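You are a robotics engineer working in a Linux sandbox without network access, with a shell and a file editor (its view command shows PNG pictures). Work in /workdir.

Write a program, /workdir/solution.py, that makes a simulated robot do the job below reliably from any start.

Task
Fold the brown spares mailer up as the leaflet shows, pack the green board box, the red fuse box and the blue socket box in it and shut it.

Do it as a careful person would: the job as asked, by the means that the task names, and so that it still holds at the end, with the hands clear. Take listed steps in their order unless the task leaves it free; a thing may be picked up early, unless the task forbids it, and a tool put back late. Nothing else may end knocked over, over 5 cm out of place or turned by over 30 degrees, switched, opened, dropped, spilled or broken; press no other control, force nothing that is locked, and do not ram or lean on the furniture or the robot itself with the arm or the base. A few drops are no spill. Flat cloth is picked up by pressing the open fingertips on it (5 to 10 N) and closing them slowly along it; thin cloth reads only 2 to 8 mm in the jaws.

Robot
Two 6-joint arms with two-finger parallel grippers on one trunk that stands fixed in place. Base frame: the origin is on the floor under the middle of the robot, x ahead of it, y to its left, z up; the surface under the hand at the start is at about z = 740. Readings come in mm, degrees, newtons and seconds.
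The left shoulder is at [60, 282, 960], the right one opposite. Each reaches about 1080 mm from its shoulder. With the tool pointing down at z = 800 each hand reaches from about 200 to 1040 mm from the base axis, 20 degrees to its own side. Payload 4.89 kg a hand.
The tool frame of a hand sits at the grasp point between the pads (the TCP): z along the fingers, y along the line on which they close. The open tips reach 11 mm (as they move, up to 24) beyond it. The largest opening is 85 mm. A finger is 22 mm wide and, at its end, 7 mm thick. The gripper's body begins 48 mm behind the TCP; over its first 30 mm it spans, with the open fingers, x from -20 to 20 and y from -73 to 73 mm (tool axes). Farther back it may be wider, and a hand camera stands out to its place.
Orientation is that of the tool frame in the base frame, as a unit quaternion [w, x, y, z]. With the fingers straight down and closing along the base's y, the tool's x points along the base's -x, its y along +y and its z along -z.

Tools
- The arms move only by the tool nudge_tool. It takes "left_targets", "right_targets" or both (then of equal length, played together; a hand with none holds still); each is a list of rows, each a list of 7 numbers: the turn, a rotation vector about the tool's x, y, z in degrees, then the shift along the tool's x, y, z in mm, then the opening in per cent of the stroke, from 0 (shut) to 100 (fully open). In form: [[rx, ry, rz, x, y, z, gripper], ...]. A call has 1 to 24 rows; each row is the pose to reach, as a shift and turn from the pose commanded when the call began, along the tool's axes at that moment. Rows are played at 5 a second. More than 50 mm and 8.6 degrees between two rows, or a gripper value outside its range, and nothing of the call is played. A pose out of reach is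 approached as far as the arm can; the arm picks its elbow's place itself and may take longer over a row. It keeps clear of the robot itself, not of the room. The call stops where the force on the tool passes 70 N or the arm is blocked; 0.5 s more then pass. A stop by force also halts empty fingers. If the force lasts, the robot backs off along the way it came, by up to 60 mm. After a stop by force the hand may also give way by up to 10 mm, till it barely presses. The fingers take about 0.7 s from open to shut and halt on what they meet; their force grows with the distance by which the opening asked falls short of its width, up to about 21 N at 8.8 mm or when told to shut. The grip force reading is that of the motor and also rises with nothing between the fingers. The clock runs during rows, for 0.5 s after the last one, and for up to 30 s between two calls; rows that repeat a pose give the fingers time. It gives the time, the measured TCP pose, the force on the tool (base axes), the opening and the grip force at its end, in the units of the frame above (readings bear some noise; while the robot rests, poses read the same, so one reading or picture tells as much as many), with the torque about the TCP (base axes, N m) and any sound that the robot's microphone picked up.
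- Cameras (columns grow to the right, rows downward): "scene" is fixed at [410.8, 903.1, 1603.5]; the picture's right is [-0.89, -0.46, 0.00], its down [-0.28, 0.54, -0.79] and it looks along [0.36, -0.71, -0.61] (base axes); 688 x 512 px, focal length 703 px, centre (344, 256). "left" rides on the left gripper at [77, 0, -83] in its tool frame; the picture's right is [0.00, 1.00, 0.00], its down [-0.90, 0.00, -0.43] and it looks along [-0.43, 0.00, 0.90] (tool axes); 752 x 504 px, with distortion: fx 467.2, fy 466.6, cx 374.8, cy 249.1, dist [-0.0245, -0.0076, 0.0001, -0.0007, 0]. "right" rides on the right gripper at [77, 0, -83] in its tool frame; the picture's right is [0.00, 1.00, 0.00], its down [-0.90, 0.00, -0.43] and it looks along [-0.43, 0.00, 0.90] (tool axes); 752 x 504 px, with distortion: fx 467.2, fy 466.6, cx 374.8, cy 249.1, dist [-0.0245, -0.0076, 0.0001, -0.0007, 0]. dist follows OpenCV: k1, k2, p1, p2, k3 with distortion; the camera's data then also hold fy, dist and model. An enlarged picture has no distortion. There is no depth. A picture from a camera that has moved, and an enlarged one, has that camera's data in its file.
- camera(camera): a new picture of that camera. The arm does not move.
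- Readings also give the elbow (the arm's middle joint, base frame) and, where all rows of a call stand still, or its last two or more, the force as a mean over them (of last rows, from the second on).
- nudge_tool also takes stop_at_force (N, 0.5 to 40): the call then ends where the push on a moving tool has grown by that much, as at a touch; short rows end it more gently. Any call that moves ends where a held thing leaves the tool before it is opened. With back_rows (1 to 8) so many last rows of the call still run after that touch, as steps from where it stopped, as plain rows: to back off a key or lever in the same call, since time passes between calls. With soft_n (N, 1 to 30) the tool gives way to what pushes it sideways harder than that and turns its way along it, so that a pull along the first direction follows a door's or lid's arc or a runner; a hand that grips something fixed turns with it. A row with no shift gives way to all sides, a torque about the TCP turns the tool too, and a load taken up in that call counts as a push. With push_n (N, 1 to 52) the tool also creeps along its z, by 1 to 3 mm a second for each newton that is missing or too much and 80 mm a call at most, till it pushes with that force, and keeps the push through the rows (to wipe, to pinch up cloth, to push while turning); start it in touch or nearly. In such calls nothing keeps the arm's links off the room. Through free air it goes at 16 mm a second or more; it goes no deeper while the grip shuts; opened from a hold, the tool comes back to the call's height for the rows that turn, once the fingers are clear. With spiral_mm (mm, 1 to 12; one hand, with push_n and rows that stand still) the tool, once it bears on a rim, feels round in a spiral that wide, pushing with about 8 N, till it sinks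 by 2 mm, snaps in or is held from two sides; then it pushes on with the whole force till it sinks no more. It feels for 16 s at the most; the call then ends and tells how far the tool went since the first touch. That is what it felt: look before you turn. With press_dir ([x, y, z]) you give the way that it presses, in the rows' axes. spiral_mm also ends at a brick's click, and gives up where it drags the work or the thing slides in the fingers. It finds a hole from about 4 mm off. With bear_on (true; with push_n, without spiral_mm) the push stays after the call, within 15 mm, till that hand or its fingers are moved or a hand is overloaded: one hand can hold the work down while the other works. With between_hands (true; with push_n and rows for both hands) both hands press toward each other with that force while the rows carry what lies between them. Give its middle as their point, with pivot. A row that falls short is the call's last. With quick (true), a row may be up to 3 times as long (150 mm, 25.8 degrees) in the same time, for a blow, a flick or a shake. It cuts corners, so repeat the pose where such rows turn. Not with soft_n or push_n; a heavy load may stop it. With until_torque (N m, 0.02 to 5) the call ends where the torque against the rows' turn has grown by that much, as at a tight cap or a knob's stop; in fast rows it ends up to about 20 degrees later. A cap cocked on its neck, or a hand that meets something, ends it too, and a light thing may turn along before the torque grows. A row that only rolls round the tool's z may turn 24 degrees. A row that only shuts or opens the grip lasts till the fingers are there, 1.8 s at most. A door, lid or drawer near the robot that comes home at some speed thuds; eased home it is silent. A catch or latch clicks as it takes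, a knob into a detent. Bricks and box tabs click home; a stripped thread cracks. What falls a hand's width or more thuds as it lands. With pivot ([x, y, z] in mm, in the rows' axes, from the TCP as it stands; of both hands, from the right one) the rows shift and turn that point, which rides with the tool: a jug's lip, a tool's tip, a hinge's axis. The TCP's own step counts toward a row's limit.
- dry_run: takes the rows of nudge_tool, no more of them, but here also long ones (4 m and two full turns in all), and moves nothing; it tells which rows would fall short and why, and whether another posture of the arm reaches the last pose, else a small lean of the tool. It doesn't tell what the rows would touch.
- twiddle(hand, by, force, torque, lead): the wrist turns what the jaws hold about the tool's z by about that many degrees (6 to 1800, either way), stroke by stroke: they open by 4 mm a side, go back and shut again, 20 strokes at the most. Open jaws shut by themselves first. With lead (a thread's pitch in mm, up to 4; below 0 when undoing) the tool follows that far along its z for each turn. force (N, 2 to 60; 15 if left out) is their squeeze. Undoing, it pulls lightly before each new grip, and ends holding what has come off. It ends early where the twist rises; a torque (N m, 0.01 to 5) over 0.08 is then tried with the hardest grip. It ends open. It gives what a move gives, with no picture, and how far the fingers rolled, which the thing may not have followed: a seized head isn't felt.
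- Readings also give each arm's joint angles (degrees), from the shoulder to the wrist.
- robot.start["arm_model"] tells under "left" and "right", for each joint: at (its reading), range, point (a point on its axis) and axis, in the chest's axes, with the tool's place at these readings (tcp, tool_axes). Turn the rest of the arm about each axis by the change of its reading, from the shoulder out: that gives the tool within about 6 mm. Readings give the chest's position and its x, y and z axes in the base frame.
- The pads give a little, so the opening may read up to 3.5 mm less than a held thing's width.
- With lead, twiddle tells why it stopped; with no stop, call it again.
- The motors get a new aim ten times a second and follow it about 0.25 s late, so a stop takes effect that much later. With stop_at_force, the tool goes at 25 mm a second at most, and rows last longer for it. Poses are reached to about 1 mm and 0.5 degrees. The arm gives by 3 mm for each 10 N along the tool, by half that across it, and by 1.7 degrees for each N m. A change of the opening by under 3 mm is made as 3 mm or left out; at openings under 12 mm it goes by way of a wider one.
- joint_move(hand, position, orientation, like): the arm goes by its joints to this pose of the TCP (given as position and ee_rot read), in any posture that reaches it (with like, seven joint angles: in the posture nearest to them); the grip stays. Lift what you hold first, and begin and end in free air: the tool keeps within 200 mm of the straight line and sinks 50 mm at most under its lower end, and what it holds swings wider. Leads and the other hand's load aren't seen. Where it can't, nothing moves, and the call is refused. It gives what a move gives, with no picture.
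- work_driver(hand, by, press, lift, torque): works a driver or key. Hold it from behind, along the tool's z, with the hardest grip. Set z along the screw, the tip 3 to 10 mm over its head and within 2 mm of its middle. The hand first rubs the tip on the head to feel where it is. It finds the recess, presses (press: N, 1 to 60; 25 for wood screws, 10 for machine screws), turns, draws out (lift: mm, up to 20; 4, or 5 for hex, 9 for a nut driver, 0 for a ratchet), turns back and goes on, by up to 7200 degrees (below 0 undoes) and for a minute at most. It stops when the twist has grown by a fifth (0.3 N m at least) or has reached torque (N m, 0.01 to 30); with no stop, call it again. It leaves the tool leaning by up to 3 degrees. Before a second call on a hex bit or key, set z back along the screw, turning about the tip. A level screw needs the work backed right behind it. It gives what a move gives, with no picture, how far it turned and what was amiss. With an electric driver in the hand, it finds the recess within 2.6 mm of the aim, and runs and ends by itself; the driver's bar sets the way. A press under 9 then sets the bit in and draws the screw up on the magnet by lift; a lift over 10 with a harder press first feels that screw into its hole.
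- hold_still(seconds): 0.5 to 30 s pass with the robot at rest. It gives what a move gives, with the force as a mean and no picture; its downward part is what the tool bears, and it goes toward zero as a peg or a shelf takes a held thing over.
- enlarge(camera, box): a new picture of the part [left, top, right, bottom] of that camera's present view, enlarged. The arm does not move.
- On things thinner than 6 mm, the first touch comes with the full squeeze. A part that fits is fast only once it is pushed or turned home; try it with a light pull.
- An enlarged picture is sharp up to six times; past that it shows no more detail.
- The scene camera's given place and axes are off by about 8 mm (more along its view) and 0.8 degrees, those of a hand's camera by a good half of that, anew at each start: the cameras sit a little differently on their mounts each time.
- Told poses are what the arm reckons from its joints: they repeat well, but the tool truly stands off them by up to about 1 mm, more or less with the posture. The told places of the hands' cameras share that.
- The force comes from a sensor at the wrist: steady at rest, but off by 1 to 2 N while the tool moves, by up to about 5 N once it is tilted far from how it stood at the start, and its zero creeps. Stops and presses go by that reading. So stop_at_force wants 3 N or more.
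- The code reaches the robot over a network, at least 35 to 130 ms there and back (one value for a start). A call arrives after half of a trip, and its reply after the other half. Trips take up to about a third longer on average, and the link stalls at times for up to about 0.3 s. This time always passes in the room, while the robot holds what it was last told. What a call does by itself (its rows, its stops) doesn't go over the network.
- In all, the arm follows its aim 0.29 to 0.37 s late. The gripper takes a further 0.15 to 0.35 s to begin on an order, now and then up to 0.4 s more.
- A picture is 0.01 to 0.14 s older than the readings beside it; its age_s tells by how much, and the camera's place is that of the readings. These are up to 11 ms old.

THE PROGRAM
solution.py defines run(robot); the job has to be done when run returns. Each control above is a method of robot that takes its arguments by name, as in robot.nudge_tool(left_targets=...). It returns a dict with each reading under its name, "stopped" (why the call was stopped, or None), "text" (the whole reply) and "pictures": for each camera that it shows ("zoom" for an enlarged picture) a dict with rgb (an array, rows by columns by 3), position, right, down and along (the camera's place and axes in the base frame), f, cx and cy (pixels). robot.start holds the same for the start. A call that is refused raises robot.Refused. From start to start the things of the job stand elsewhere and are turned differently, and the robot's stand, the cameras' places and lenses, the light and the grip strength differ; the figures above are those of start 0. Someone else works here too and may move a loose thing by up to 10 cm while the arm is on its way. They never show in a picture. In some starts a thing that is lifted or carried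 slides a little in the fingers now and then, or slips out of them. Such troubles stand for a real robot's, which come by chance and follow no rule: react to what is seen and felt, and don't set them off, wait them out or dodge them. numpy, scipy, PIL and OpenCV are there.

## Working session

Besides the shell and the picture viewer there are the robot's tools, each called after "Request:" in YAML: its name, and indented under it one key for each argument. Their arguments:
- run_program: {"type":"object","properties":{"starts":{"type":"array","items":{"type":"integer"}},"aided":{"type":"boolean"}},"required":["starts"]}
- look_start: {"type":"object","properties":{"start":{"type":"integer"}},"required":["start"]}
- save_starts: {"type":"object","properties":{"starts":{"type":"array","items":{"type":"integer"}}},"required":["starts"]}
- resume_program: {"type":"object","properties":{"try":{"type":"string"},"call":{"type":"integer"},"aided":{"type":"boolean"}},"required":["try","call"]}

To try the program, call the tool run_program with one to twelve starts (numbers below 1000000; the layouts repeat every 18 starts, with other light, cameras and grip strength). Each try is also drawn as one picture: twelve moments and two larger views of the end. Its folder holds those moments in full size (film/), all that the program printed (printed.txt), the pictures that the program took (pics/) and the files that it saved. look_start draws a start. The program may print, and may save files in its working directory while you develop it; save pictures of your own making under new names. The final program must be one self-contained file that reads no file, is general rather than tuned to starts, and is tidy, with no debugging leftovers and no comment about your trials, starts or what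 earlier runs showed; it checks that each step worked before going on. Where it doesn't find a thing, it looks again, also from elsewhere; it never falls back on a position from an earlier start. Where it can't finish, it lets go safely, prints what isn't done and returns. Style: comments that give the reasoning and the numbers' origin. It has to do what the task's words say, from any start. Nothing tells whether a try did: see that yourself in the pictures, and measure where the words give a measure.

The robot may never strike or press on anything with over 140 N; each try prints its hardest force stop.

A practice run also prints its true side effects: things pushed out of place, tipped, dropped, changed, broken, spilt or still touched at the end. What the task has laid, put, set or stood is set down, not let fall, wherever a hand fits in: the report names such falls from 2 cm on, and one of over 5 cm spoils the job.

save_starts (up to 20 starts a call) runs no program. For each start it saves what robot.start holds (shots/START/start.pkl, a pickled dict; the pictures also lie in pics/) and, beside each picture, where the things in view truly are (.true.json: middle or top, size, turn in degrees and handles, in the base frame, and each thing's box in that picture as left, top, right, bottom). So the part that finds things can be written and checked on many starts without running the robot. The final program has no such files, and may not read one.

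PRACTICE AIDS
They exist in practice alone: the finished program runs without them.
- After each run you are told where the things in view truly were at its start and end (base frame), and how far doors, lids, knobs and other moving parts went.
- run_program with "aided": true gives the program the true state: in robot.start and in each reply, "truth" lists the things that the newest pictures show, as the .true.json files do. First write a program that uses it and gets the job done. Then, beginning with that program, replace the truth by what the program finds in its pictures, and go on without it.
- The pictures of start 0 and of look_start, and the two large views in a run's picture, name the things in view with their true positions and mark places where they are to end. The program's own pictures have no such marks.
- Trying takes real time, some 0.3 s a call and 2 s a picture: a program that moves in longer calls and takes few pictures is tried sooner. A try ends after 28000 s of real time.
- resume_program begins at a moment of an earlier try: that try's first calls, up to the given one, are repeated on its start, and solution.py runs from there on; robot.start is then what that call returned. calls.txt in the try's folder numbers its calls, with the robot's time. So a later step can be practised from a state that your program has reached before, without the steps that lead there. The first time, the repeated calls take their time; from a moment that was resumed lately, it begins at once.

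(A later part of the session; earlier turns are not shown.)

```bash
cd /workdir; sed -n 1,420p solution.py
```

```text
"""Fold the spares mailer, pack three boxes in it and shut it.

Flat card cannot be pinched off a bench, so the blank is slid to the bench's
front edge, where a finger gets under its panels.  One hand holds while the
other folds.  Card springs back to a good half of the angle it was held at, so
whatever must stand by itself is overfolded and held for some seconds.

Lengths are in mm, angles in degrees.  The mailer's frame has its origin on the
bench under the middle of the floor panel, X to the right along the long walls,
Y toward the lid and Z up.  A side is +1 (right) or -1 (left); each hand works
on its own side, so most moves are written once and mirrored.
"""
import math
import re
from collections import namedtuple
from contextlib import suppress
from functools import partial

import cv2
import numpy as np
from scipy.optimize import least_squares
from scipy.spatial.transform import Rotation

BENCH_Z = 740.0                      # from the robot's description
SIDES = (-1, 1)
HAND = {-1: "left", 1: "right"}
DOWN, FRONT, RIGHT = (0, 0, -1), (0, -1, 0), (1, 0, 0)
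OPEN = 85.0                          # the jaws' stroke


class GiveUp(Exception):
    """A step failed and cannot be mended."""


# ------------------------------------------------------------------ geometry

def sind(a):
    return math.sin(math.radians(a))


def cosd(a):
    return math.cos(math.radians(a))


def wrap(a, period=360):
    return (a + period / 2) % period - period / 2


def unit(v):
    v = np.asarray(v, float)
    return v / np.linalg.norm(v, axis=-1, keepdims=True)


def turn(axis, angle):
    return cv2.Rodrigues(unit(axis) * math.radians(angle))[0]


def lean(side, angle):
    """Direction of fingers whose wrist leans out to that side."""
    return np.array([-side * sind(angle), 0, -cosd(angle)])


def tip_reach(width):
    """How far the tips stand beyond the TCP: 24 mm shut, 11 mm open, on a 57 mm link."""
    return math.sqrt(57 ** 2 - (width / 2 - 6) ** 2) - 32.7


Pose = namedtuple("Pose", "tcp axes width")


class Frame:
    """A place and heading on the bench."""

    def __init__(self, x, y, yaw):
        self.x, self.y, self.yaw = float(x), float(y), float(yaw)
        self.origin = np.array([x, y, BENCH_Z], float)
        self.axes = turn((0, 0, 1), yaw)

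    def world(self, points):
        return np.asarray(points, float) @ self.axes.T + self.origin

    def local(self, points):
        return (np.asarray(points, float) - self.origin) @ self.axes

    def moved(self, dx, dy, dyaw=0):
        return Frame(*self.world((dx, dy, 0))[:2], self.yaw + dyaw)

    def pose(self, tip, along, camera=FRONT, width=0):
        """Hand pose from the point between the fingertips, the fingers'
        direction and the side on which the hand's camera stands out."""
        z = unit(along)
        x = unit(np.asarray(camera, float) - z * (z @ camera))
        axes = self.axes @ np.column_stack([x, np.cross(z, x), z])
        return Pose(self.world(tip) - axes[:, 2] * tip_reach(width), axes, width)


# --------------------------------------------------------------- the mailer
# The die-cut's outline and creases, measured in pictures of the flat blank.

CARD = 3.0                           # thickness; creases hinge in its middle
WALL_Y, SIDE_X, EAR_X, WING_X = 54.0, 93.0, 90.0, 82.0
WALL_TOP, LID_LENGTH = 62.5, 104.7
BALANCE_Y = 56.0                     # centre of the flat blank's area

Panel = namedtuple("Panel", "parent crease axis outline")


def rectangle(x0, x1, y0, y1):
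    return [(x0, y0), (x1, y0), (x1, y1), (x0, y1)]


def die_cut():
    """The panels by name, each after the one it hangs on."""
    tuck = [(78.5, 219.7), (78.5, 256), (75.8, 266), (68.5, 273.3), (58.5, 276)]
    ear = [(90, 57.5), (138, 57), (140.5, 60), (140.5, 98), (115, 112), (90, 113)]
    wing = [(82, 117.5), (97, 121), (110, 130), (122, 143), (135, 164), (135, 195), (82, 213)]
    panels = {
        "floor": Panel(None, None, None, rectangle(-93, 93, -54, 54)),
        "front": Panel("floor", (0, -54), (-1, 0, 0), rectangle(-90.5, 90.5, -115, -54)),
        "back": Panel("floor", (0, 54), (1, 0, 0), rectangle(-90.5, 90.5, 54, 115)),
        "lid": Panel("back", (0, 115), (1, 0, 0), rectangle(-82.5, 82.5, 115, 219.7)),
        "tuck": Panel("lid", (0, 219.7), (1, 0, 0), tuck + [(-x, y) for x, y in tuck[::-1]]),
    }
    for side in SIDES:
        for name, parent, outline in (
                ("front ear", "front", [(x, -y) for x, y in ear]),
                ("back ear", "back", ear),
                ("outer", "floor", rectangle(93, 154.3, -55, 55)),
                ("top", ("outer", side), rectangle(154.3, 161.1, -54, 54)),
                ("inner", ("top", side), [(161.1, -52.5), (221, -49), (221, 49), (161.1, 52.5)]),
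                ("wing", "lid", wing)):
            panels[name, side] = Panel(parent, (side * outline[0][0], 0), (0, -side, 0),
                                       [(side * x, y) for x, y in outline])
    return panels


PANELS = die_cut()


def folded(frame, angles):
    """Each panel's (axes, origin) in the base frame with the creases at these angles."""
    places = {}
    for name, panel in PANELS.items():
        if panel.parent is None:
            places[name] = frame.axes, frame.world((0, 0, CARD / 2))
            continue
        axes, origin = places[panel.parent]
        crease = np.array([*panel.crease, 0])
        bend = turn(panel.axis, angles.get(name, 0))
        places[name] = axes @ bend, origin + axes @ (crease - bend @ crease)
    return places


# Colours are told by differences of the logs of red, green and blue, which shade leaves
# alone: the weights, the value that the colour gives, and a test that rules others out.
Colour = namedtuple("Colour", "weights contrast foreign limit")
BROWN = Colour((1, 0, -1), 0.41, (1, 0, -1), 0.75)

Item = namedtuple("Item", "name size colour")
GREEN = Item("green board box", (75, 46, 16), Colour((-1, 1, 0), 0.8, (0, -1, 1), -0.05))
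RED = Item("red fuse box", (50, 34, 16), Colour((1, -1.5, 0.5), 1.0, (0, 1, -1), 0.4))
BLUE = Item("blue socket box", (55, 36, 16), Colour((-1, 0, 1), 0.9, (0, 1, -1), 0.0))
ITEMS = (GREEN, RED, BLUE)


# -------------------------------------------------------------------- seeing
# Things are found by laying a model's silhouette over the pictures.  A model is
# a list of slabs; a "shape" is a function from a few numbers to such a list.

Slab = namedtuple("Slab", "axes origin outline thickness")


def mailer_slabs(frame, angles):
    return [Slab(*place, PANELS[name].outline, CARD) for name, place in folded(frame, angles).items()]


def item_slabs(item, frame, foot=0):
    length, width, height = item.size
    outline = rectangle(-length / 2, length / 2, -width / 2, width / 2)
    return [Slab(frame.axes, frame.world((0, 0, foot + height / 2)), outline, height)]


def corners(slab):
    """The outline on both faces, in the base frame."""
    flat = np.array(slab.outline, float) @ slab.axes[:, :2].T + slab.origin
    return np.concatenate([flat + face * slab.thickness / 2 * slab.axes[:, 2] for face in (-1, 1)])


def finger_hulls(pose):
    """Generous convex hulls round both fingers and their links, in the base frame."""
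    tip, gap = tip_reach(pose.width) + 1, pose.width / 2
    profile = ((gap - 2, tip, 13), (gap + 10, tip, 13), (gap + 17, tip - 12, 13), (gap + 35, tip - 50, 15),
               (gap - 2, tip - 45, 15))
    return [np.array([(a * x, sign * y, z) for y, z, x in profile for a in (-1, 1)]) @ pose.axes.T + pose.tcp
            for sign in (-1, 1)]


class View:
    """A hand camera's picture, as logs of red, green and blue relative to grey."""

    def __init__(self, picture, pose, mount):
        self.mount = mount           # correction of the told place; shared by a camera's views
        self.told = np.array(picture["position"], float)
        self.axes = np.column_stack([picture[key] for key in ("right", "down", "along")])
        self.focal = np.array([picture["f"], picture.get("fy", picture["f"])], float)
        self.centre = np.array([picture["cx"], picture["cy"]], float)
        lens = np.vstack([np.column_stack([np.diag(self.focal), self.centre]), (0, 0, 1)])
        distortion = np.array(picture.get("dist", np.zeros(5)), float)
        rgb = cv2.undistort(np.asarray(picture["rgb"], np.float32), lens, distortion)

        free = cv2.undistort(np.full(rgb.shape[:2], 255, np.uint8), lens, distortion) == 255
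        self.free = (free & ~self.cover(finger_hulls(pose), free.shape)).astype(np.float32)

        # Adding 8 grey levels keeps the logs of dark pixels calm.  Bench and floor are
        # grey and less brown than card, so the least brown fifth gives the colour cast.
        logs = np.log(cv2.GaussianBlur(rgb, (0, 0), 0.7) + 8)
        pixels = logs[self.free > 0][::7]
        brown = pixels @ BROWN.weights
        self.logs = logs - np.median(pixels[abs(brown - np.percentile(brown, 20)) < 0.1], axis=0)

    def project(self, points, mount=None):
        mount = self.mount if mount is None else mount
        seen = ((points - self.told) @ self.axes - mount[:3]) @ cv2.Rodrigues(np.radians(mount[3:]))[0]
        return self.centre + self.focal * seen[..., :2] / np.maximum(seen[..., 2:], 10)

    def cover(self, bodies, shape, scale=1):
        """Mask of the pixels that these convex bodies hide."""
        mask = np.zeros(shape, np.uint8)
        for body in bodies:
            hull = cv2.convexHull(np.round(self.project(body) * (8 / scale)).astype(np.int32))
            cv2.fillConvexPoly(mask, hull, 1, shift=3)
        return mask > 0

    def share(self, colour):
        """How fully each pixel has that colour: 0 for grey, 1 for the pure colour."""
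        strength = self.logs @ np.array(colour.weights, np.float32) / colour.contrast
        foreign = self.logs @ np.array(colour.foreign, np.float32) > colour.limit
        return np.where(foreign, 0, np.clip(strength, 0, 1.2)).astype(np.float32)

    def plan(self, image, points):
        """The image sampled at base-frame points, and whether each is in free view."""
        pixels = self.project(points)
        return sample(image, pixels), sample(self.free, pixels) > 0.99


def sample(image, pixels):
    pixels = np.asarray(pixels, np.float32)
    return cv2.remap(image, pixels[..., 0], pixels[..., 1], cv2.INTER_LINEAR)


def outline_points(slabs, spacing):
    """Points along the slabs' outlines: slab index, place and edge direction in the slab."""
    index, places, ways = [], [], []
    for i, slab in enumerate(slabs):
        for a, b in zip(slab.outline, [*slab.outline[1:], slab.outline[0]]):
            a, b = np.array([*a, 0.0]), np.array([*b, 0.0])
            count = max(1, round(np.linalg.norm(b - a) / spacing))
            index += [i] * count
            places += [a + (b - a) * (k + 0.5) / count for k in range(count)]
            ways += [unit(b - a)] * count
    return np.array(index), np.array(places), np.array(ways)


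def placed(slabs, index, places):
    axes, origins = np.array([s.axes for s in slabs]), np.array([s.origin for s in slabs])
    return np.einsum("nij,nj->ni", axes[index], places) + origins[index]


def silhouette(view, slabs, spacing):
    """Outline points with background beside them: index, place, pixel and outward normal."""
    index, places, ways = outline_points(slabs, spacing)
    pixels = view.project(placed(slabs, index, places))
    along = view.project(placed(slabs, index, places + ways)) - pixels
    across = unit(along[:, ::-1] * (1, -1) + 1e-9)
    to_face = np.outer([slabs[i].thickness / 2 for i in index], (0, 0, 1))
    face_shift = view.project(placed(slabs, index, places + to_face)) - pixels
    # Either side of an edge may be the outer one; the face lying farther out bounds it.
    normals = np.concatenate([across, -across])
    outer_face = np.sign(np.sum(normals * np.tile(face_shift, (2, 1)), axis=1))
    index = np.tile(index, 2)
    places = np.tile(places, (2, 1)) + np.tile(to_face, (2, 1)) * outer_face[:, None]
    pixels = view.project(placed(slabs, index, places))
    hidden = view.cover([corners(s) for s in slabs], view.free.shape).astype(np.float32)
    beside = pixels[:, None] + normals[:, None] * np.array([2.5, 5, 8])[:, None]
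    within = pixels[:, None] + normals[:, None] * np.array([-6, 0, 6])[:, None]
    keep = (sample(hidden, beside).max(axis=1) < 0.3) & (sample(view.free, within).min(axis=1) > 0.99)
    return index[keep], places[keep], pixels[keep], normals[keep]


def edge_offsets(share, pixels, normals, reach):
    """How far along each normal the colour ends, in pixels; NaN where it doesn't within reach."""
    if not len(pixels):
        return np.zeros(0)
    steps = np.arange(-reach - 3, reach + 3.1, 0.5)
    profiles = sample(share, pixels[:, None] + normals[:, None] * steps[:, None])
    drops = profiles[:, :-8] - profiles[:, 8:]                  # over 4 pixels
    best = np.argmax(drops * (1 - 0.3 * abs(steps[4:-4]) / reach), axis=1).clip(2, drops.shape[1] - 3)
    window = np.take_along_axis(profiles, best[:, None] + np.arange(-2, 11), axis=1)
    slopes = np.maximum(window[:, :-1] - window[:, 1:], 0) ** 2 + 1e-9
    offsets = steps[best + 4] + slopes @ np.arange(-2.75, 3, 0.5) / slopes.sum(axis=1)
    return np.where(window[:, 2] - window[:, 10] > 0.35, offsets, np.nan)


def overlay(views, shape, colour):
    """A function that counts where a shape and the colour disagree, at a third of the resolution."""
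    small = [(view, view.share(colour)[::3, ::3] > 0.5, view.free[::3, ::3] > 0) for view in views]

    def disagreement(values):
        bodies = [corners(slab) for slab in shape(values)]
        return sum(np.count_nonzero((view.cover(bodies, free.shape, 3) ^ coloured) & free)
                   for view, coloured, free in small)
    return disagreement


def descend(cost, values, steps):
    """Pattern search; crude, but it finds its way from far off."""
    values, lowest = np.array(values, float), cost(values)
    for scale in (1, 0.5, 0.25, 0.125):
        improved = True
        while improved:
            improved = False
            for change in np.concatenate([np.diag(steps), -np.diag(steps)]) * scale:
                trial = cost(values + change)
                if trial < lowest:
                    values, lowest, improved = values + change, trial, True
    return lowest, values


def refine(views, shape, colour, values, spreads, mounts=(), spacing=6):
    """Pulls the shape's silhouette onto the colour's edges.  Returns its numbers and the
    share of the silhouette that then lies on an edge.  Mounts given are adjusted too."""
    shares = [view.share(colour) for view in views]
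    count = len(values)
    prior = np.concatenate([values, np.zeros(6 * len(mounts))])
    spreads = np.concatenate([spreads, *[MOUNT_SPREAD] * len(mounts)])
    numbers = np.concatenate([values, *mounts])

    def adopt(numbers):
        for mount, value in zip(mounts, numbers[count:].reshape(-1, 6)):
            mount[:] = value
        return shape(numbers[:count])

    def match(reach):
        slabs, matches, total = adopt(numbers), [], 0
        for view, share in zip(views, shares):
            index, places, pixels, normals = silhouette(view, slabs, spacing)
            offsets = edge_offsets(share, pixels, normals, reach)
            found = abs(offsets) <= reach
            targets = pixels + normals * offsets[:, None]
            matches.append((view, index[found], places[found], targets[found], normals[found]))
            total += len(index)
        return matches, sum(len(m[1]) for m in matches) / max(total, 20)

    def misses(numbers, matches):
        slabs = adopt(numbers)
        return np.concatenate([(numbers - prior) / spreads] + [
            np.sum((view.project(placed(slabs, index, places)) - targets) * normals, axis=1)
            for view, index, places, targets, normals in matches])

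    for reach in (16, 8, 4):
        numbers = least_squares(misses, numbers, args=(match(reach)[0],), loss="cauchy", x_scale=spreads,
                                f_scale=reach / 4, diff_step=1e-6, ftol=1e-4, max_nfev=20).x
    return numbers[:count], match(3)[1]


# The told place of a hand's camera is off by about 4.5 mm and 0.5 degrees.
MOUNT_SPREAD = np.array([4.5, 4.5, 4.5, 0.5, 0.5, 0.5])


def bench_grid(height, cell):
    """Points over all the bench that the arms can reach."""
    x, y = np.meshgrid(np.arange(300, 1200, cell), np.arange(-750, 750, cell), indexing="ij")
    return np.stack([x, y, np.full(x.shape, BENCH_Z + height)], axis=-1)


def blobs(views, colour, height, cell):
    """Patches of the colour at that height, largest first, as arrays of (x, y).  What
    stands higher or lies on the floor falls elsewhere in each view and drops out."""
    points = bench_grid(height, cell)
    votes = np.zeros(points.shape[:2])
    for view in views:
        share, free = view.plan(view.share(colour), points)
        votes += np.where(share > 0.5, 1, -1) * free
    mask = cv2.morphologyEx((votes > 0).astype(np.uint8), cv2.MORPH_CLOSE, np.ones((7, 7), np.uint8))
    count, labels, stats, _ = cv2.connectedComponentsWithStats(mask)
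    order = sorted(range(1, count), key=lambda i: -stats[i, cv2.CC_STAT_AREA])
    return [points[labels == i][:, :2] for i in order[:30]]


def find_mailer(views, angles, guess=None, loose=(), mounts=()):
    """The mailer's frame, its angles with the loose ones measured, and how well that fits (0 to 1)."""
    def state(values):
        return Frame(*values[:3]), {**angles, **dict(zip(loose, values[3:]))}

    def shape(values):
        return mailer_slabs(*state(values))

    bends = [angles.get(name, 0) for name in loose]
    cost = overlay(views, shape, BROWN)
    if guess is None:
        patches = blobs(views, BROWN, CARD, 4)
        if not patches:
            return None, angles, 0
        middle = patches[0].mean(axis=0)
        frames = [Frame(*middle, yaw).moved(0, -BALANCE_Y) for yaw in range(-180, 180, 20)]
        starts = [[f.x, f.y, f.yaw, *bends] for f in frames]
    else:
        starts = [[guess.x, guess.y, guess.yaw, *bends]]
    steps = [16, 16, 8] + [16] * len(loose)
    values = min((descend(cost, start, steps) for start in starts), key=lambda result: result[0])[1]
    values, fit = refine(views, shape, BROWN, values, steps, mounts)
    return *state(values), fit


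def flap_angle(views, frame, angles, name):
    """The angle at which a flap's outline lies best on edges of light and shade."""
    def edginess(angle):
        slab = [Slab(*folded(frame, {**angles, name: angle})[name], PANELS[name].outline, CARD)]
        index, places, ways = outline_points(slab, 3)
        total = 0
```

```bash
cd /workdir; sed -n 420,860p solution.py
```

```text
        total = 0
        for view, light in zip(views, lights):
            pixels = view.project(placed(slab, index, places))
            along = unit(view.project(placed(slab, index, places + ways)) - pixels + 1e-9)
            across = along[:, None, ::-1] * (1, -1) * np.arange(-3, 4)[:, None]
            profiles = sample(light, pixels[:, None] + across)
            total += np.minimum(abs(profiles[:, 2:] - profiles[:, :-2]).max(axis=1), 0.25).mean()
        return total

    lights = [view.logs.mean(axis=2) for view in views]
    return max(range(-4, 130, 2), key=edginess)


def find_item(views, item, foot=0):
    """Frame of the box (X along its length) lying flat at that height, or None."""
    length, width, height = item.size
    best, best_fit = None, 0.6
    for patch in blobs(views, item.colour, foot + height / 2, 2):
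        (x, y), sides, angle = cv2.minAreaRect(patch.astype(np.float32))
        if not (0.6 * length < max(sides) < length + 35 and 0.6 * width < min(sides) < width + 35):
            continue
        for yaw in (angle, angle + 90):
            values, fit = refine(views, lambda v: item_slabs(item, Frame(*v), foot), item.colour,
                                 [x, y, yaw], [10, 10, 20], spacing=3)
            # Half hidden by a finger, a box fits crosswise as well as lengthwise.
            outline = corners(*item_slabs(item, Frame(*values), foot))[None]
            if fit > best_fit and any(view.plan(view.free, outline)[1].all() for view in views):
                best, best_fit = Frame(*values), fit
    return best


def find_bench_edge(views, near):
    """A frame on the bench's front edge with Y pointing across the bench, or None.

    The edge shows as a pale rim against the top.  Of all lines that pass between the
    robot and the point given, it is the one along which that step adds up highest."""
    along, across = np.meshgrid(np.arange(-450, 450, 10), np.arange(-400, 20, 1.0))
    grid = np.stack([along, across, 0 * along], axis=-1)
    images = [(view, np.where(cv2.dilate(view.share(BROWN), np.ones((15, 15))) < 0.5, view.logs.mean(axis=2), np.nan))
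              for view in views]

    def best_line(yaw, gap):
        frame = Frame(*near[:2], yaw)
        points = frame.world(grid)
        total = np.zeros(len(across) - gap)
        for view, light in images:
            brightness, free = view.plan(light, points)
            steps = np.clip(brightness[:-gap] - brightness[gap:], -0.08, 0.08)
            total += np.nansum(steps * (free[:-gap] & free[gap:]), axis=1)
        return total.max(), frame.moved(0, across[total.argmax() + gap // 2, 0])

    def strongest(yaws, gap):
        return max((best_line(yaw, gap) for yaw in yaws), key=lambda line: line[0])

    _, rough = strongest(range(-160, -20), 6)
    strength, edge = strongest(rough.yaw + np.linspace(-1, 1, 21), 4)
    # A clear step adds 0.08 for each 10 mm of line in each view.
    return edge if strength > 0.08 * 50 else None


# -------------------------------------------------------------------- moving

class Blocked(Exception):
    """A move met something that it should not have."""


def between(a, b, part):
    swing = Rotation.from_matrix(a.axes.T @ b.axes).as_rotvec()
    return Pose(a.tcp + (b.tcp - a.tcp) * part, a.axes @ cv2.Rodrigues(swing * part)[0], b.width)


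def apart(a, b):
    """Distance and angle between two poses."""
    return np.linalg.norm(b.tcp - a.tcp), math.degrees(Rotation.from_matrix(a.axes.T @ b.axes).magnitude())


def jaws(pose, width):
    """The same wrist pose with another opening."""
    return pose._replace(width=width)


def backed(pose, distance):
    return pose._replace(tcp=pose.tcp - pose.axes[:, 2] * distance)


def raised(pose, height):
    return pose._replace(tcp=pose.tcp + (0, 0, height))


class Hands:
    """Moves the arms through absolute poses.  The robot wants each row relative to the
    pose last commanded, which in contact is not the one measured, so that is tracked."""

    def __init__(self, robot):
        self.robot = robot
        self.reply = robot.start
        self.aims = {side: self.pose(side) for side in SIDES}
        self.mounts = {side: np.zeros(6) for side in SIDES}
        self.heard = ""

    def pose(self, side):
        name = HAND[side]
        w, x, y, z = self.reply[name + "_ee_rot"]
        return Pose(np.array(self.reply[name + "_position"], float),
                    Rotation.from_quat([x, y, z, w]).as_matrix(),
                    min(max(self.reply[name + "_grip_width"], 0), OPEN))

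    def force(self, side):
        return np.array(self.reply[HAND[side] + "_wrist_force"], float)

    def rows(self, side, poses):
        aim = self.aims[side]
        return [[*Rotation.from_matrix(aim.axes.T @ pose.axes).as_rotvec(degrees=True).tolist(),
                 *((pose.tcp - aim.tcp) @ aim.axes).tolist(), float(100 * pose.width / OPEN)]
                for pose in poses]

    def divided(self, paths, step):
        """The paths cut into rows of at most step mm and 8 degrees, in time with each other."""
        tracks = {side: [self.aims[side]] for side in paths}
        for i in range(max(map(len, paths.values()))):
            legs = {side: (tracks[side][-1], path[min(i, len(path) - 1)]) for side, path in paths.items()}
            gaps = np.array([apart(*leg) for leg in legs.values()])
            count = max(1, math.ceil((gaps / (step, 8)).max() - 1e-6))
            for side, leg in legs.items():
                tracks[side] += [between(*leg, (k + 1) / count) for k in range(count)]
        return {side: track[1:] for side, track in tracks.items()}

    def move(self, paths, step=40, touch=None, laden=False):
        """Plays a list of poses for each side given.  With touch (N) it ends at a
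        contact and returns whether there was one; else a contact raises Blocked."""
        tracks = self.divided(paths, step)
        options = {"stop_at_force": touch} if touch else {}
        while any(tracks.values()):
            played = {side: track[:24] for side, track in tracks.items()}
            self.reply = self.robot.nudge_tool(
                **{HAND[side] + "_targets": self.rows(side, poses) for side, poses in played.items()}, **options)
            self.heard += " ".join(re.findall(r"heard:.*", self.reply["text"]))
            stopped = "a pose is out of reach" if "out of reach" in self.reply["text"] else self.reply["stopped"]
            if not stopped:
                self.aims.update({side: poses[-1] for side, poses in played.items()})
                tracks = {side: track[24:] for side, track in tracks.items()}
                continue
            # A stop makes both hands aim at where they are, so one that pressed lets up.
            intended, self.aims = self.aims, {s: jaws(self.pose(s), self.aims[s].width) for s in SIDES}
            if touch and "force" in stopped:
                return True
            if laden or "left the tool" not in stopped:
                raise Blocked(stopped)
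            # Card that slides off a finger counts as a lost hold: carry on from the next row.
            lags = sum(np.array([np.dot(apart(self.aims[side], pose), (1, 2)) for pose in poses])
                       for side, poses in played.items())
            rest = min(int(np.argmin(lags)) + 1, len(lags) - 1)
            tracks = self.divided({s: tracks[s][rest:] if s in tracks else [intended[s]] for s in SIDES}, 40)
        return False

    def reaches(self, side, poses):
        reply = self.robot.dry_run(**{HAND[side] + "_targets": self.rows(side, poses)})
        return "every row is in reach" in reply["text"]

    def wait(self, seconds):
        self.reply = self.robot.hold_still(seconds=seconds)

    def view(self, side):
        """A picture from that hand, which hangs in free air, where its aim can be checked."""
        pose = self.pose(side)
        if np.any(np.array(apart(pose, self.aims[side])) > (1.5, 0.7)):
            self.aims[side] = jaws(pose, self.aims[side].width)
        picture = self.robot.camera(camera=HAND[side])["pictures"][HAND[side]]
        return View(picture, pose, self.mounts[side])

    def let_go(self):
        """Opens the fingers a little and draws them back, whatever they were doing."""
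        for side in SIDES:
            # Jaws that stand wider than asked, and wider than any card, hold a box.
            if self.pose(side).width > max(30, self.aims[side].width + 6):
                with suppress(Blocked):
                    self.move({side: [raised(self.aims[side], -100)]}, step=3, touch=4, laden=True)
            pose = self.pose(side)
            loose = jaws(pose, min(pose.width + 16, OPEN))
            if pose.tcp[2] < BENCH_Z + 240:
                with suppress(Blocked):
                    self.move({side: [loose] * 4 + [backed(loose, 80), raised(backed(loose, 80), 60)]}, step=15)


# ------------------------------------------------------------------- the job

ROBOT = Frame(0, 0, -90)             # the robot's own place, with Y ahead as in the mailer's frame
ARM_BASE = {-1: np.array([60, 420]), 1: np.array([60, -420])}
EASY_REACH = 840                     # from there; a hand pointing down gets to about 900 mm
CARRY = 26                           # a carried box clears a lying one (16 mm) and no more

# Where each box goes, the side it is gripped across (along X) and how far the hand leans to
# the front to pass the lid.  All stay clear of where the wings and the tuck come down.
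Slot = namedtuple("Slot", "x y span tilt")
SLOTS = {GREEN: Slot(-38, 0, 46, 6), RED: Slot(36, -25, 50, 0), BLUE: Slot(36, 20, 55, 14)}
Grip = namedtuple("Grip", "side turn span tilt")

LID_HINGE = np.array([20, 55, WALL_TOP])    # where the right hand works on it, beside the front wall's notch


def grip_pose(frame, grip):
    """Jaws across the frame's X with the tips' lower corner 4 mm over the box's foot."""
    return frame.pose((0, 10 * sind(grip.tilt), 4 + 11 * sind(grip.tilt)),
                      (0, sind(grip.tilt), -cosd(grip.tilt)), FRONT, grip.span)


def viewpoint(frame, side, bearing=90, pitch=42, distance=420, target=(0, 20, 50)):
    """Hand pose whose camera sees the target from that bearing (0 is the front) and that
    far off the vertical.  The camera is tilted by 25.5 degrees on the hand; 5 degrees
    more keep the target clear of the fingers at the picture's bottom."""
    out = np.array([side * sind(bearing), -cosd(bearing), 0])
    tilt = pitch + 5 - 25.5
    axes = frame.pose(target, -out * sind(tilt) + np.multiply(DOWN, cosd(tilt)), out).axes
    camera = frame.world(target + distance * (out * sind(pitch) - np.multiply(DOWN, cosd(pitch))))
    return Pose(camera - axes @ (77, 0, -83), axes, OPEN)


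def resting(side):
    """Out of the other hand's way."""
    return ROBOT.pose((side * 400, 520, 290), DOWN, FRONT, OPEN)


def stages(first, last, step):
    """From first to last, both included, in steps of about that size."""
    return np.linspace(first, last, max(2, round(abs(last - first) / step) + 1))


def distance_to(outline, point):
    return -cv2.pointPolygonTest(np.array(outline, np.float32), tuple(map(float, point[:2])), True)


def lid_finger(frame, side, x, y, z):
    """A shut hand that leans far out to its side, to get under the lid."""
    return frame.pose((side * x, y, z), lean(side, 55))


def flap_push(angle, radius, gap):
    """Fingertip place behind a flap: (along its flat position, toward where it folds).
    The leaning tip, 22 by 13 mm, covers 11 mm of the one way and 5 mm of the other."""
    behind = np.array([sind(angle), -cosd(angle)])
    return radius * np.array([cosd(angle), sind(angle)]) + behind * (CARD / 2 + gap + abs(behind) @ (5, 11))


class Job:
    def __init__(self, robot):
        self.hands = Hands(robot)
        self.move = self.hands.move
        self.box = None              # the mailer's frame
        self.angles = {}             # its creases; flat where not named
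        self.edge = None             # the bench's front edge
        self.station = None          # where it is being worked on
        self.home = None             # where it is to be shut
        self.places = {}             # each item's frame when last seen
        self.lifter = -1             # the side whose hand lifts the lid

    # ---------------------------------------------------------------- looking

    def views(self, poses):
        self.move({side: [pose] for side, pose in poses.items()})
        return [self.hands.view(side) for side in poses]

    def rest(self):
        """Hands out of each other's way, and wrists in the middle of their range."""
        self.move({side: [resting(side)] for side in SIDES})

    def survey_views(self, ahead, aside):
        return self.views({s: ROBOT.pose((s * aside, ahead, 330), DOWN, FRONT, OPEN) for s in SIDES})

    def survey(self):
        """Finds the blank and the bench's edge.  Seen from the front and from both sides,
        the blank's known outline also tells how the cameras truly sit on the hands."""
        mounts = list(self.hands.mounts.values())
        for ahead, aside in ((600, 200), (540, 160), (640, 300)):
            for mount in mounts:
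                mount[:] = 0
            views = self.survey_views(ahead, aside)
            box, _, fit = find_mailer(views, {}, mounts=mounts)
            if fit < 0.7:
                continue
            x, y, _ = ROBOT.local(box.world((0, BALANCE_Y, 0)))
            for bearing in (90, 35):
                views += self.views({s: viewpoint(ROBOT, s, bearing, target=(x, min(y, 760), 50)) for s in SIDES})
            self.box, _, fit = find_mailer(views, {}, box, mounts=mounts)
            self.edge = find_bench_edge(views, self.box.world((0, BALANCE_Y, 0)))
            if fit > 0.85 and self.edge:
                break
        else:
            raise GiveUp("the flat mailer or the bench's edge is not to be found")

        # Both arms work best straight ahead, and no nearer than 580 mm.
        def awkwardness(frame):
            return abs(frame.y) + 3 * max(0, 580 - math.hypot(frame.x, frame.y))
        self.station = min((self.edge.moved(x, 15) for x in range(-600, 600, 10)), key=awkwardness)
        # Wings and lid take all the reach of both arms, so for them the mailer must stand square
        # to the robot; on a bench that stands askew its corners then need more room to the edge.
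        askew = abs(wrap(self.edge.yaw - ROBOT.yaw))
        self.home = Frame(*self.station.moved(0, 55 + 1.4 * askew).origin[:2], ROBOT.yaw)

    def look(self, loose=()):
        """Measures the mailer's place and the loose creases.  From the sides, front and
        back wall stand out against the bench; ears and wings mostly against other card."""
        walls = [name for name in loose if name in ("front", "back", "lid")]
        flaps = [name for name in loose if name not in ("front", "back")]
        for bearing, distance in ((90, 420), (65, 480), (40, 480)):
            views = self.views({s: viewpoint(self.station, s, bearing, distance=distance) for s in SIDES})
            for guess in (self.box, None):
                box, angles, fit = find_mailer(views, self.angles, guess, walls)
                if fit > 0.7:
                    angles.update({name: flap_angle(views, box, angles, name) for name in flaps})
                    self.box, self.angles = box, angles
                    return views
        raise GiveUp("the mailer is not to be found in the shape that it should have")

    def achieve(self, what, step, loose, done, tries=3):
        """Does a step and looks at the result, until that is good."""
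        for _ in range(tries):
            try:
                step()
            except Blocked:
                self.hands.let_go()
            self.look(loose)
            if done():
                return
        raise GiveUp(what)

    # ------------------------------------------------- the blank to the edge

    def drag_frames(self):
        """The blank's way: first to the edge, and only there round, clear of what stands behind.
        On the spot the tips would slip on it; it turns easily while it slides, in small circles."""
        start, end = (f.world((0, BALANCE_Y, 0)) for f in (self.box, self.station))
        swing = wrap(self.station.yaw - self.box.yaw)
        laps = 1 + int(abs(swing) / 25)
        way = [(*(start + (end - start) * part)[:2], self.box.yaw) for part in stages(0, 1, 0.1)]
        for phase in stages(0, 360 * laps, 30):
            middle = self.station.world((15 * sind(phase), BALANCE_Y + 15 - 15 * cosd(phase), 0))
            way.append((*middle[:2], self.box.yaw + swing * phase / (360 * laps)))
        return [Frame(*middle).moved(0, -BALANCE_Y) for middle in way]

    def drag_blank(self):
        """Card grips a fingertip better than it does the bench, so two tips steer it."""
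        frames = self.drag_frames()
        middle = self.box.world((0, BALANCE_Y, 0))
        side = -1 if middle[1] + self.station.y > 60 else 1
        # The tips stand 50 mm from their middle, and both need bench under them.
        middle += self.edge.axes[:, 1] * max(0, 62 - self.edge.local(middle)[1])
        spot = self.box.local(middle)[:2]
        # The blank follows only two thirds of the tips' turn, so they turn the more.
        # Halfway through, the wrist stands as it does when at rest.
        halfway = (frames[0].yaw + frames[-1].yaw) / 2

        def tips(frame, height):
            heading = ROBOT.yaw + 1.4 * (frame.yaw - halfway)
            return Frame(*frame.moved(*spot).origin[:2], heading).pose((0, 0, height), DOWN, FRONT, OPEN)

        watch = viewpoint(ROBOT, -side, 60, distance=520, target=ROBOT.local(middle))
        self.rest()
        self.move({side: [tips(self.box, 200), tips(self.box, 25)], -side: [watch]})
        self.move({side: [tips(self.box, 0)]}, step=3, touch=5)
        # Had someone moved the blank meanwhile, this way could lead it off the bench.
        pinned, _, fit = find_mailer([self.hands.view(-side)], {}, self.box)
        self.move({-side: [resting(-side)]})
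        if fit > 0.5 and np.linalg.norm(pinned.origin - self.box.origin) < 15:
            self.move({side: [tips(self.box, -3)]}, step=3)
            self.move({side: [tips(frame, -3) for frame in frames]}, step=10)
            self.box = self.station
        self.move({side: [raised(self.hands.aims[side], 200), resting(side)]})

    def at_station(self):
        x, y, _ = self.station.local(self.box.origin)
        return abs(x) < 25 and abs(y) < 5 and abs(wrap(self.box.yaw - self.station.yaw)) < 2

    def place_blank(self):
        self.achieve("the blank does not slide to the bench's edge", self.drag_blank, (), self.at_station, tries=7)
        self.clear_bench(fetch=True)

    # ------------------------------------------------------- front and back

    def press(self, side, x, y, z):
        """A shut hand that leans out to its side; aimed below the card it presses with about 30 N."""
        return self.box.pose((side * x, y, z), lean(side, 45))

    def fold_back(self):
        """The lid serves as the back wall's lever."""
        lifter, holder = self.lifter, -self.lifter

        def under(x, y, z):
            return lid_finger(self.box, lifter, x, y, z)

        def behind(angle, x=None):
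            x = x or np.interp(angle, (20, 70), (60, 40))
            return under(x, WALL_Y + 190 * cosd(angle), CARD / 2 + 190 * sind(angle))

        def swing(first, last):
            self.move({lifter: [behind(angle) for angle in stages(first, last, 5)]})

        if self.angles.get("back", 0) < 15:
            # Pressing the overhanging front tips the tuck up, and a finger slips under it.
            self.move({holder: [self.press(holder, 25, -100, z) for z in (60, 15)],
                       lifter: [under(120, 249, 120), under(110, 249, 14)]})
            self.move({holder: [self.press(holder, 25, -100, -13)]}, step=4)
            self.move({lifter: [under(60, 249, 14)]}, step=10)
            self.move({holder: [self.press(holder, 25, -100, 25)]}, step=5)
            # Held down close to it, the back crease is the one that breaks.
            self.move({holder: [self.press(holder, 10, 5, 30)]})
            self.move({holder: [self.press(holder, 10, 5, -6)]}, step=5)
            swing(10, 70)
            swing(70, 25)
            self.move({holder: [self.press(holder, 10, 5, 25)]})
        else:
            self.move({lifter: [raised(behind(25, 200), 120), behind(8, 200), behind(8)]})
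        # The lid now sweeps over the floor, so the other hand holds a side panel.
        self.move({holder: [self.press(holder, 150, 5, 25)]})
        self.move({holder: [self.press(holder, 150, 5, -8)]}, step=5)
        swing(25, 145)
        self.hands.wait(12)
        swing(145, 65)
        self.move({lifter: [under(200, 170, 200), under(220, -40, 240)],
                   holder: [self.press(holder, 150, 5, 40), self.press(holder, 200, -40, 160)]})
        self.angles["back"] = 80

    def fold_front(self):
        """The wall overhangs the bench, so a fingertip gets under it."""
        pusher, holder = -1, 1

        def swung(swing, y, z, x=15):
            # The place is that of the tip's upper corner; the tip measures 22 by 13 mm.
            heading = turn((0, 0, pusher), swing)
            corner = heading @ (pusher * 6.5, 11 * cosd(45), 11 * sind(45))
            return self.box.pose((pusher * x, y, z) - corner, heading @ (0, 1, -1), heading @ FRONT)

        # The wrist swings out to its side as far as it must to clear the robot's body.
        swing = next((swing for swing in (0, 15, 30) if self.hands.reaches(
            pusher, [swung(swing, -140, 100, 120), swung(swing, -150, -22)])), 40)
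        push = partial(swung, swing)

        def behind(angle):
            return push(-WALL_Y - 48 * cosd(angle) - CARD / 2 * sind(angle),
                        48 * sind(angle) + CARD / 2 * (1 - cosd(angle)))

        self.move({holder: [self.press(holder, 130, -5, 130), self.press(holder, 20, 5, 40)],
```

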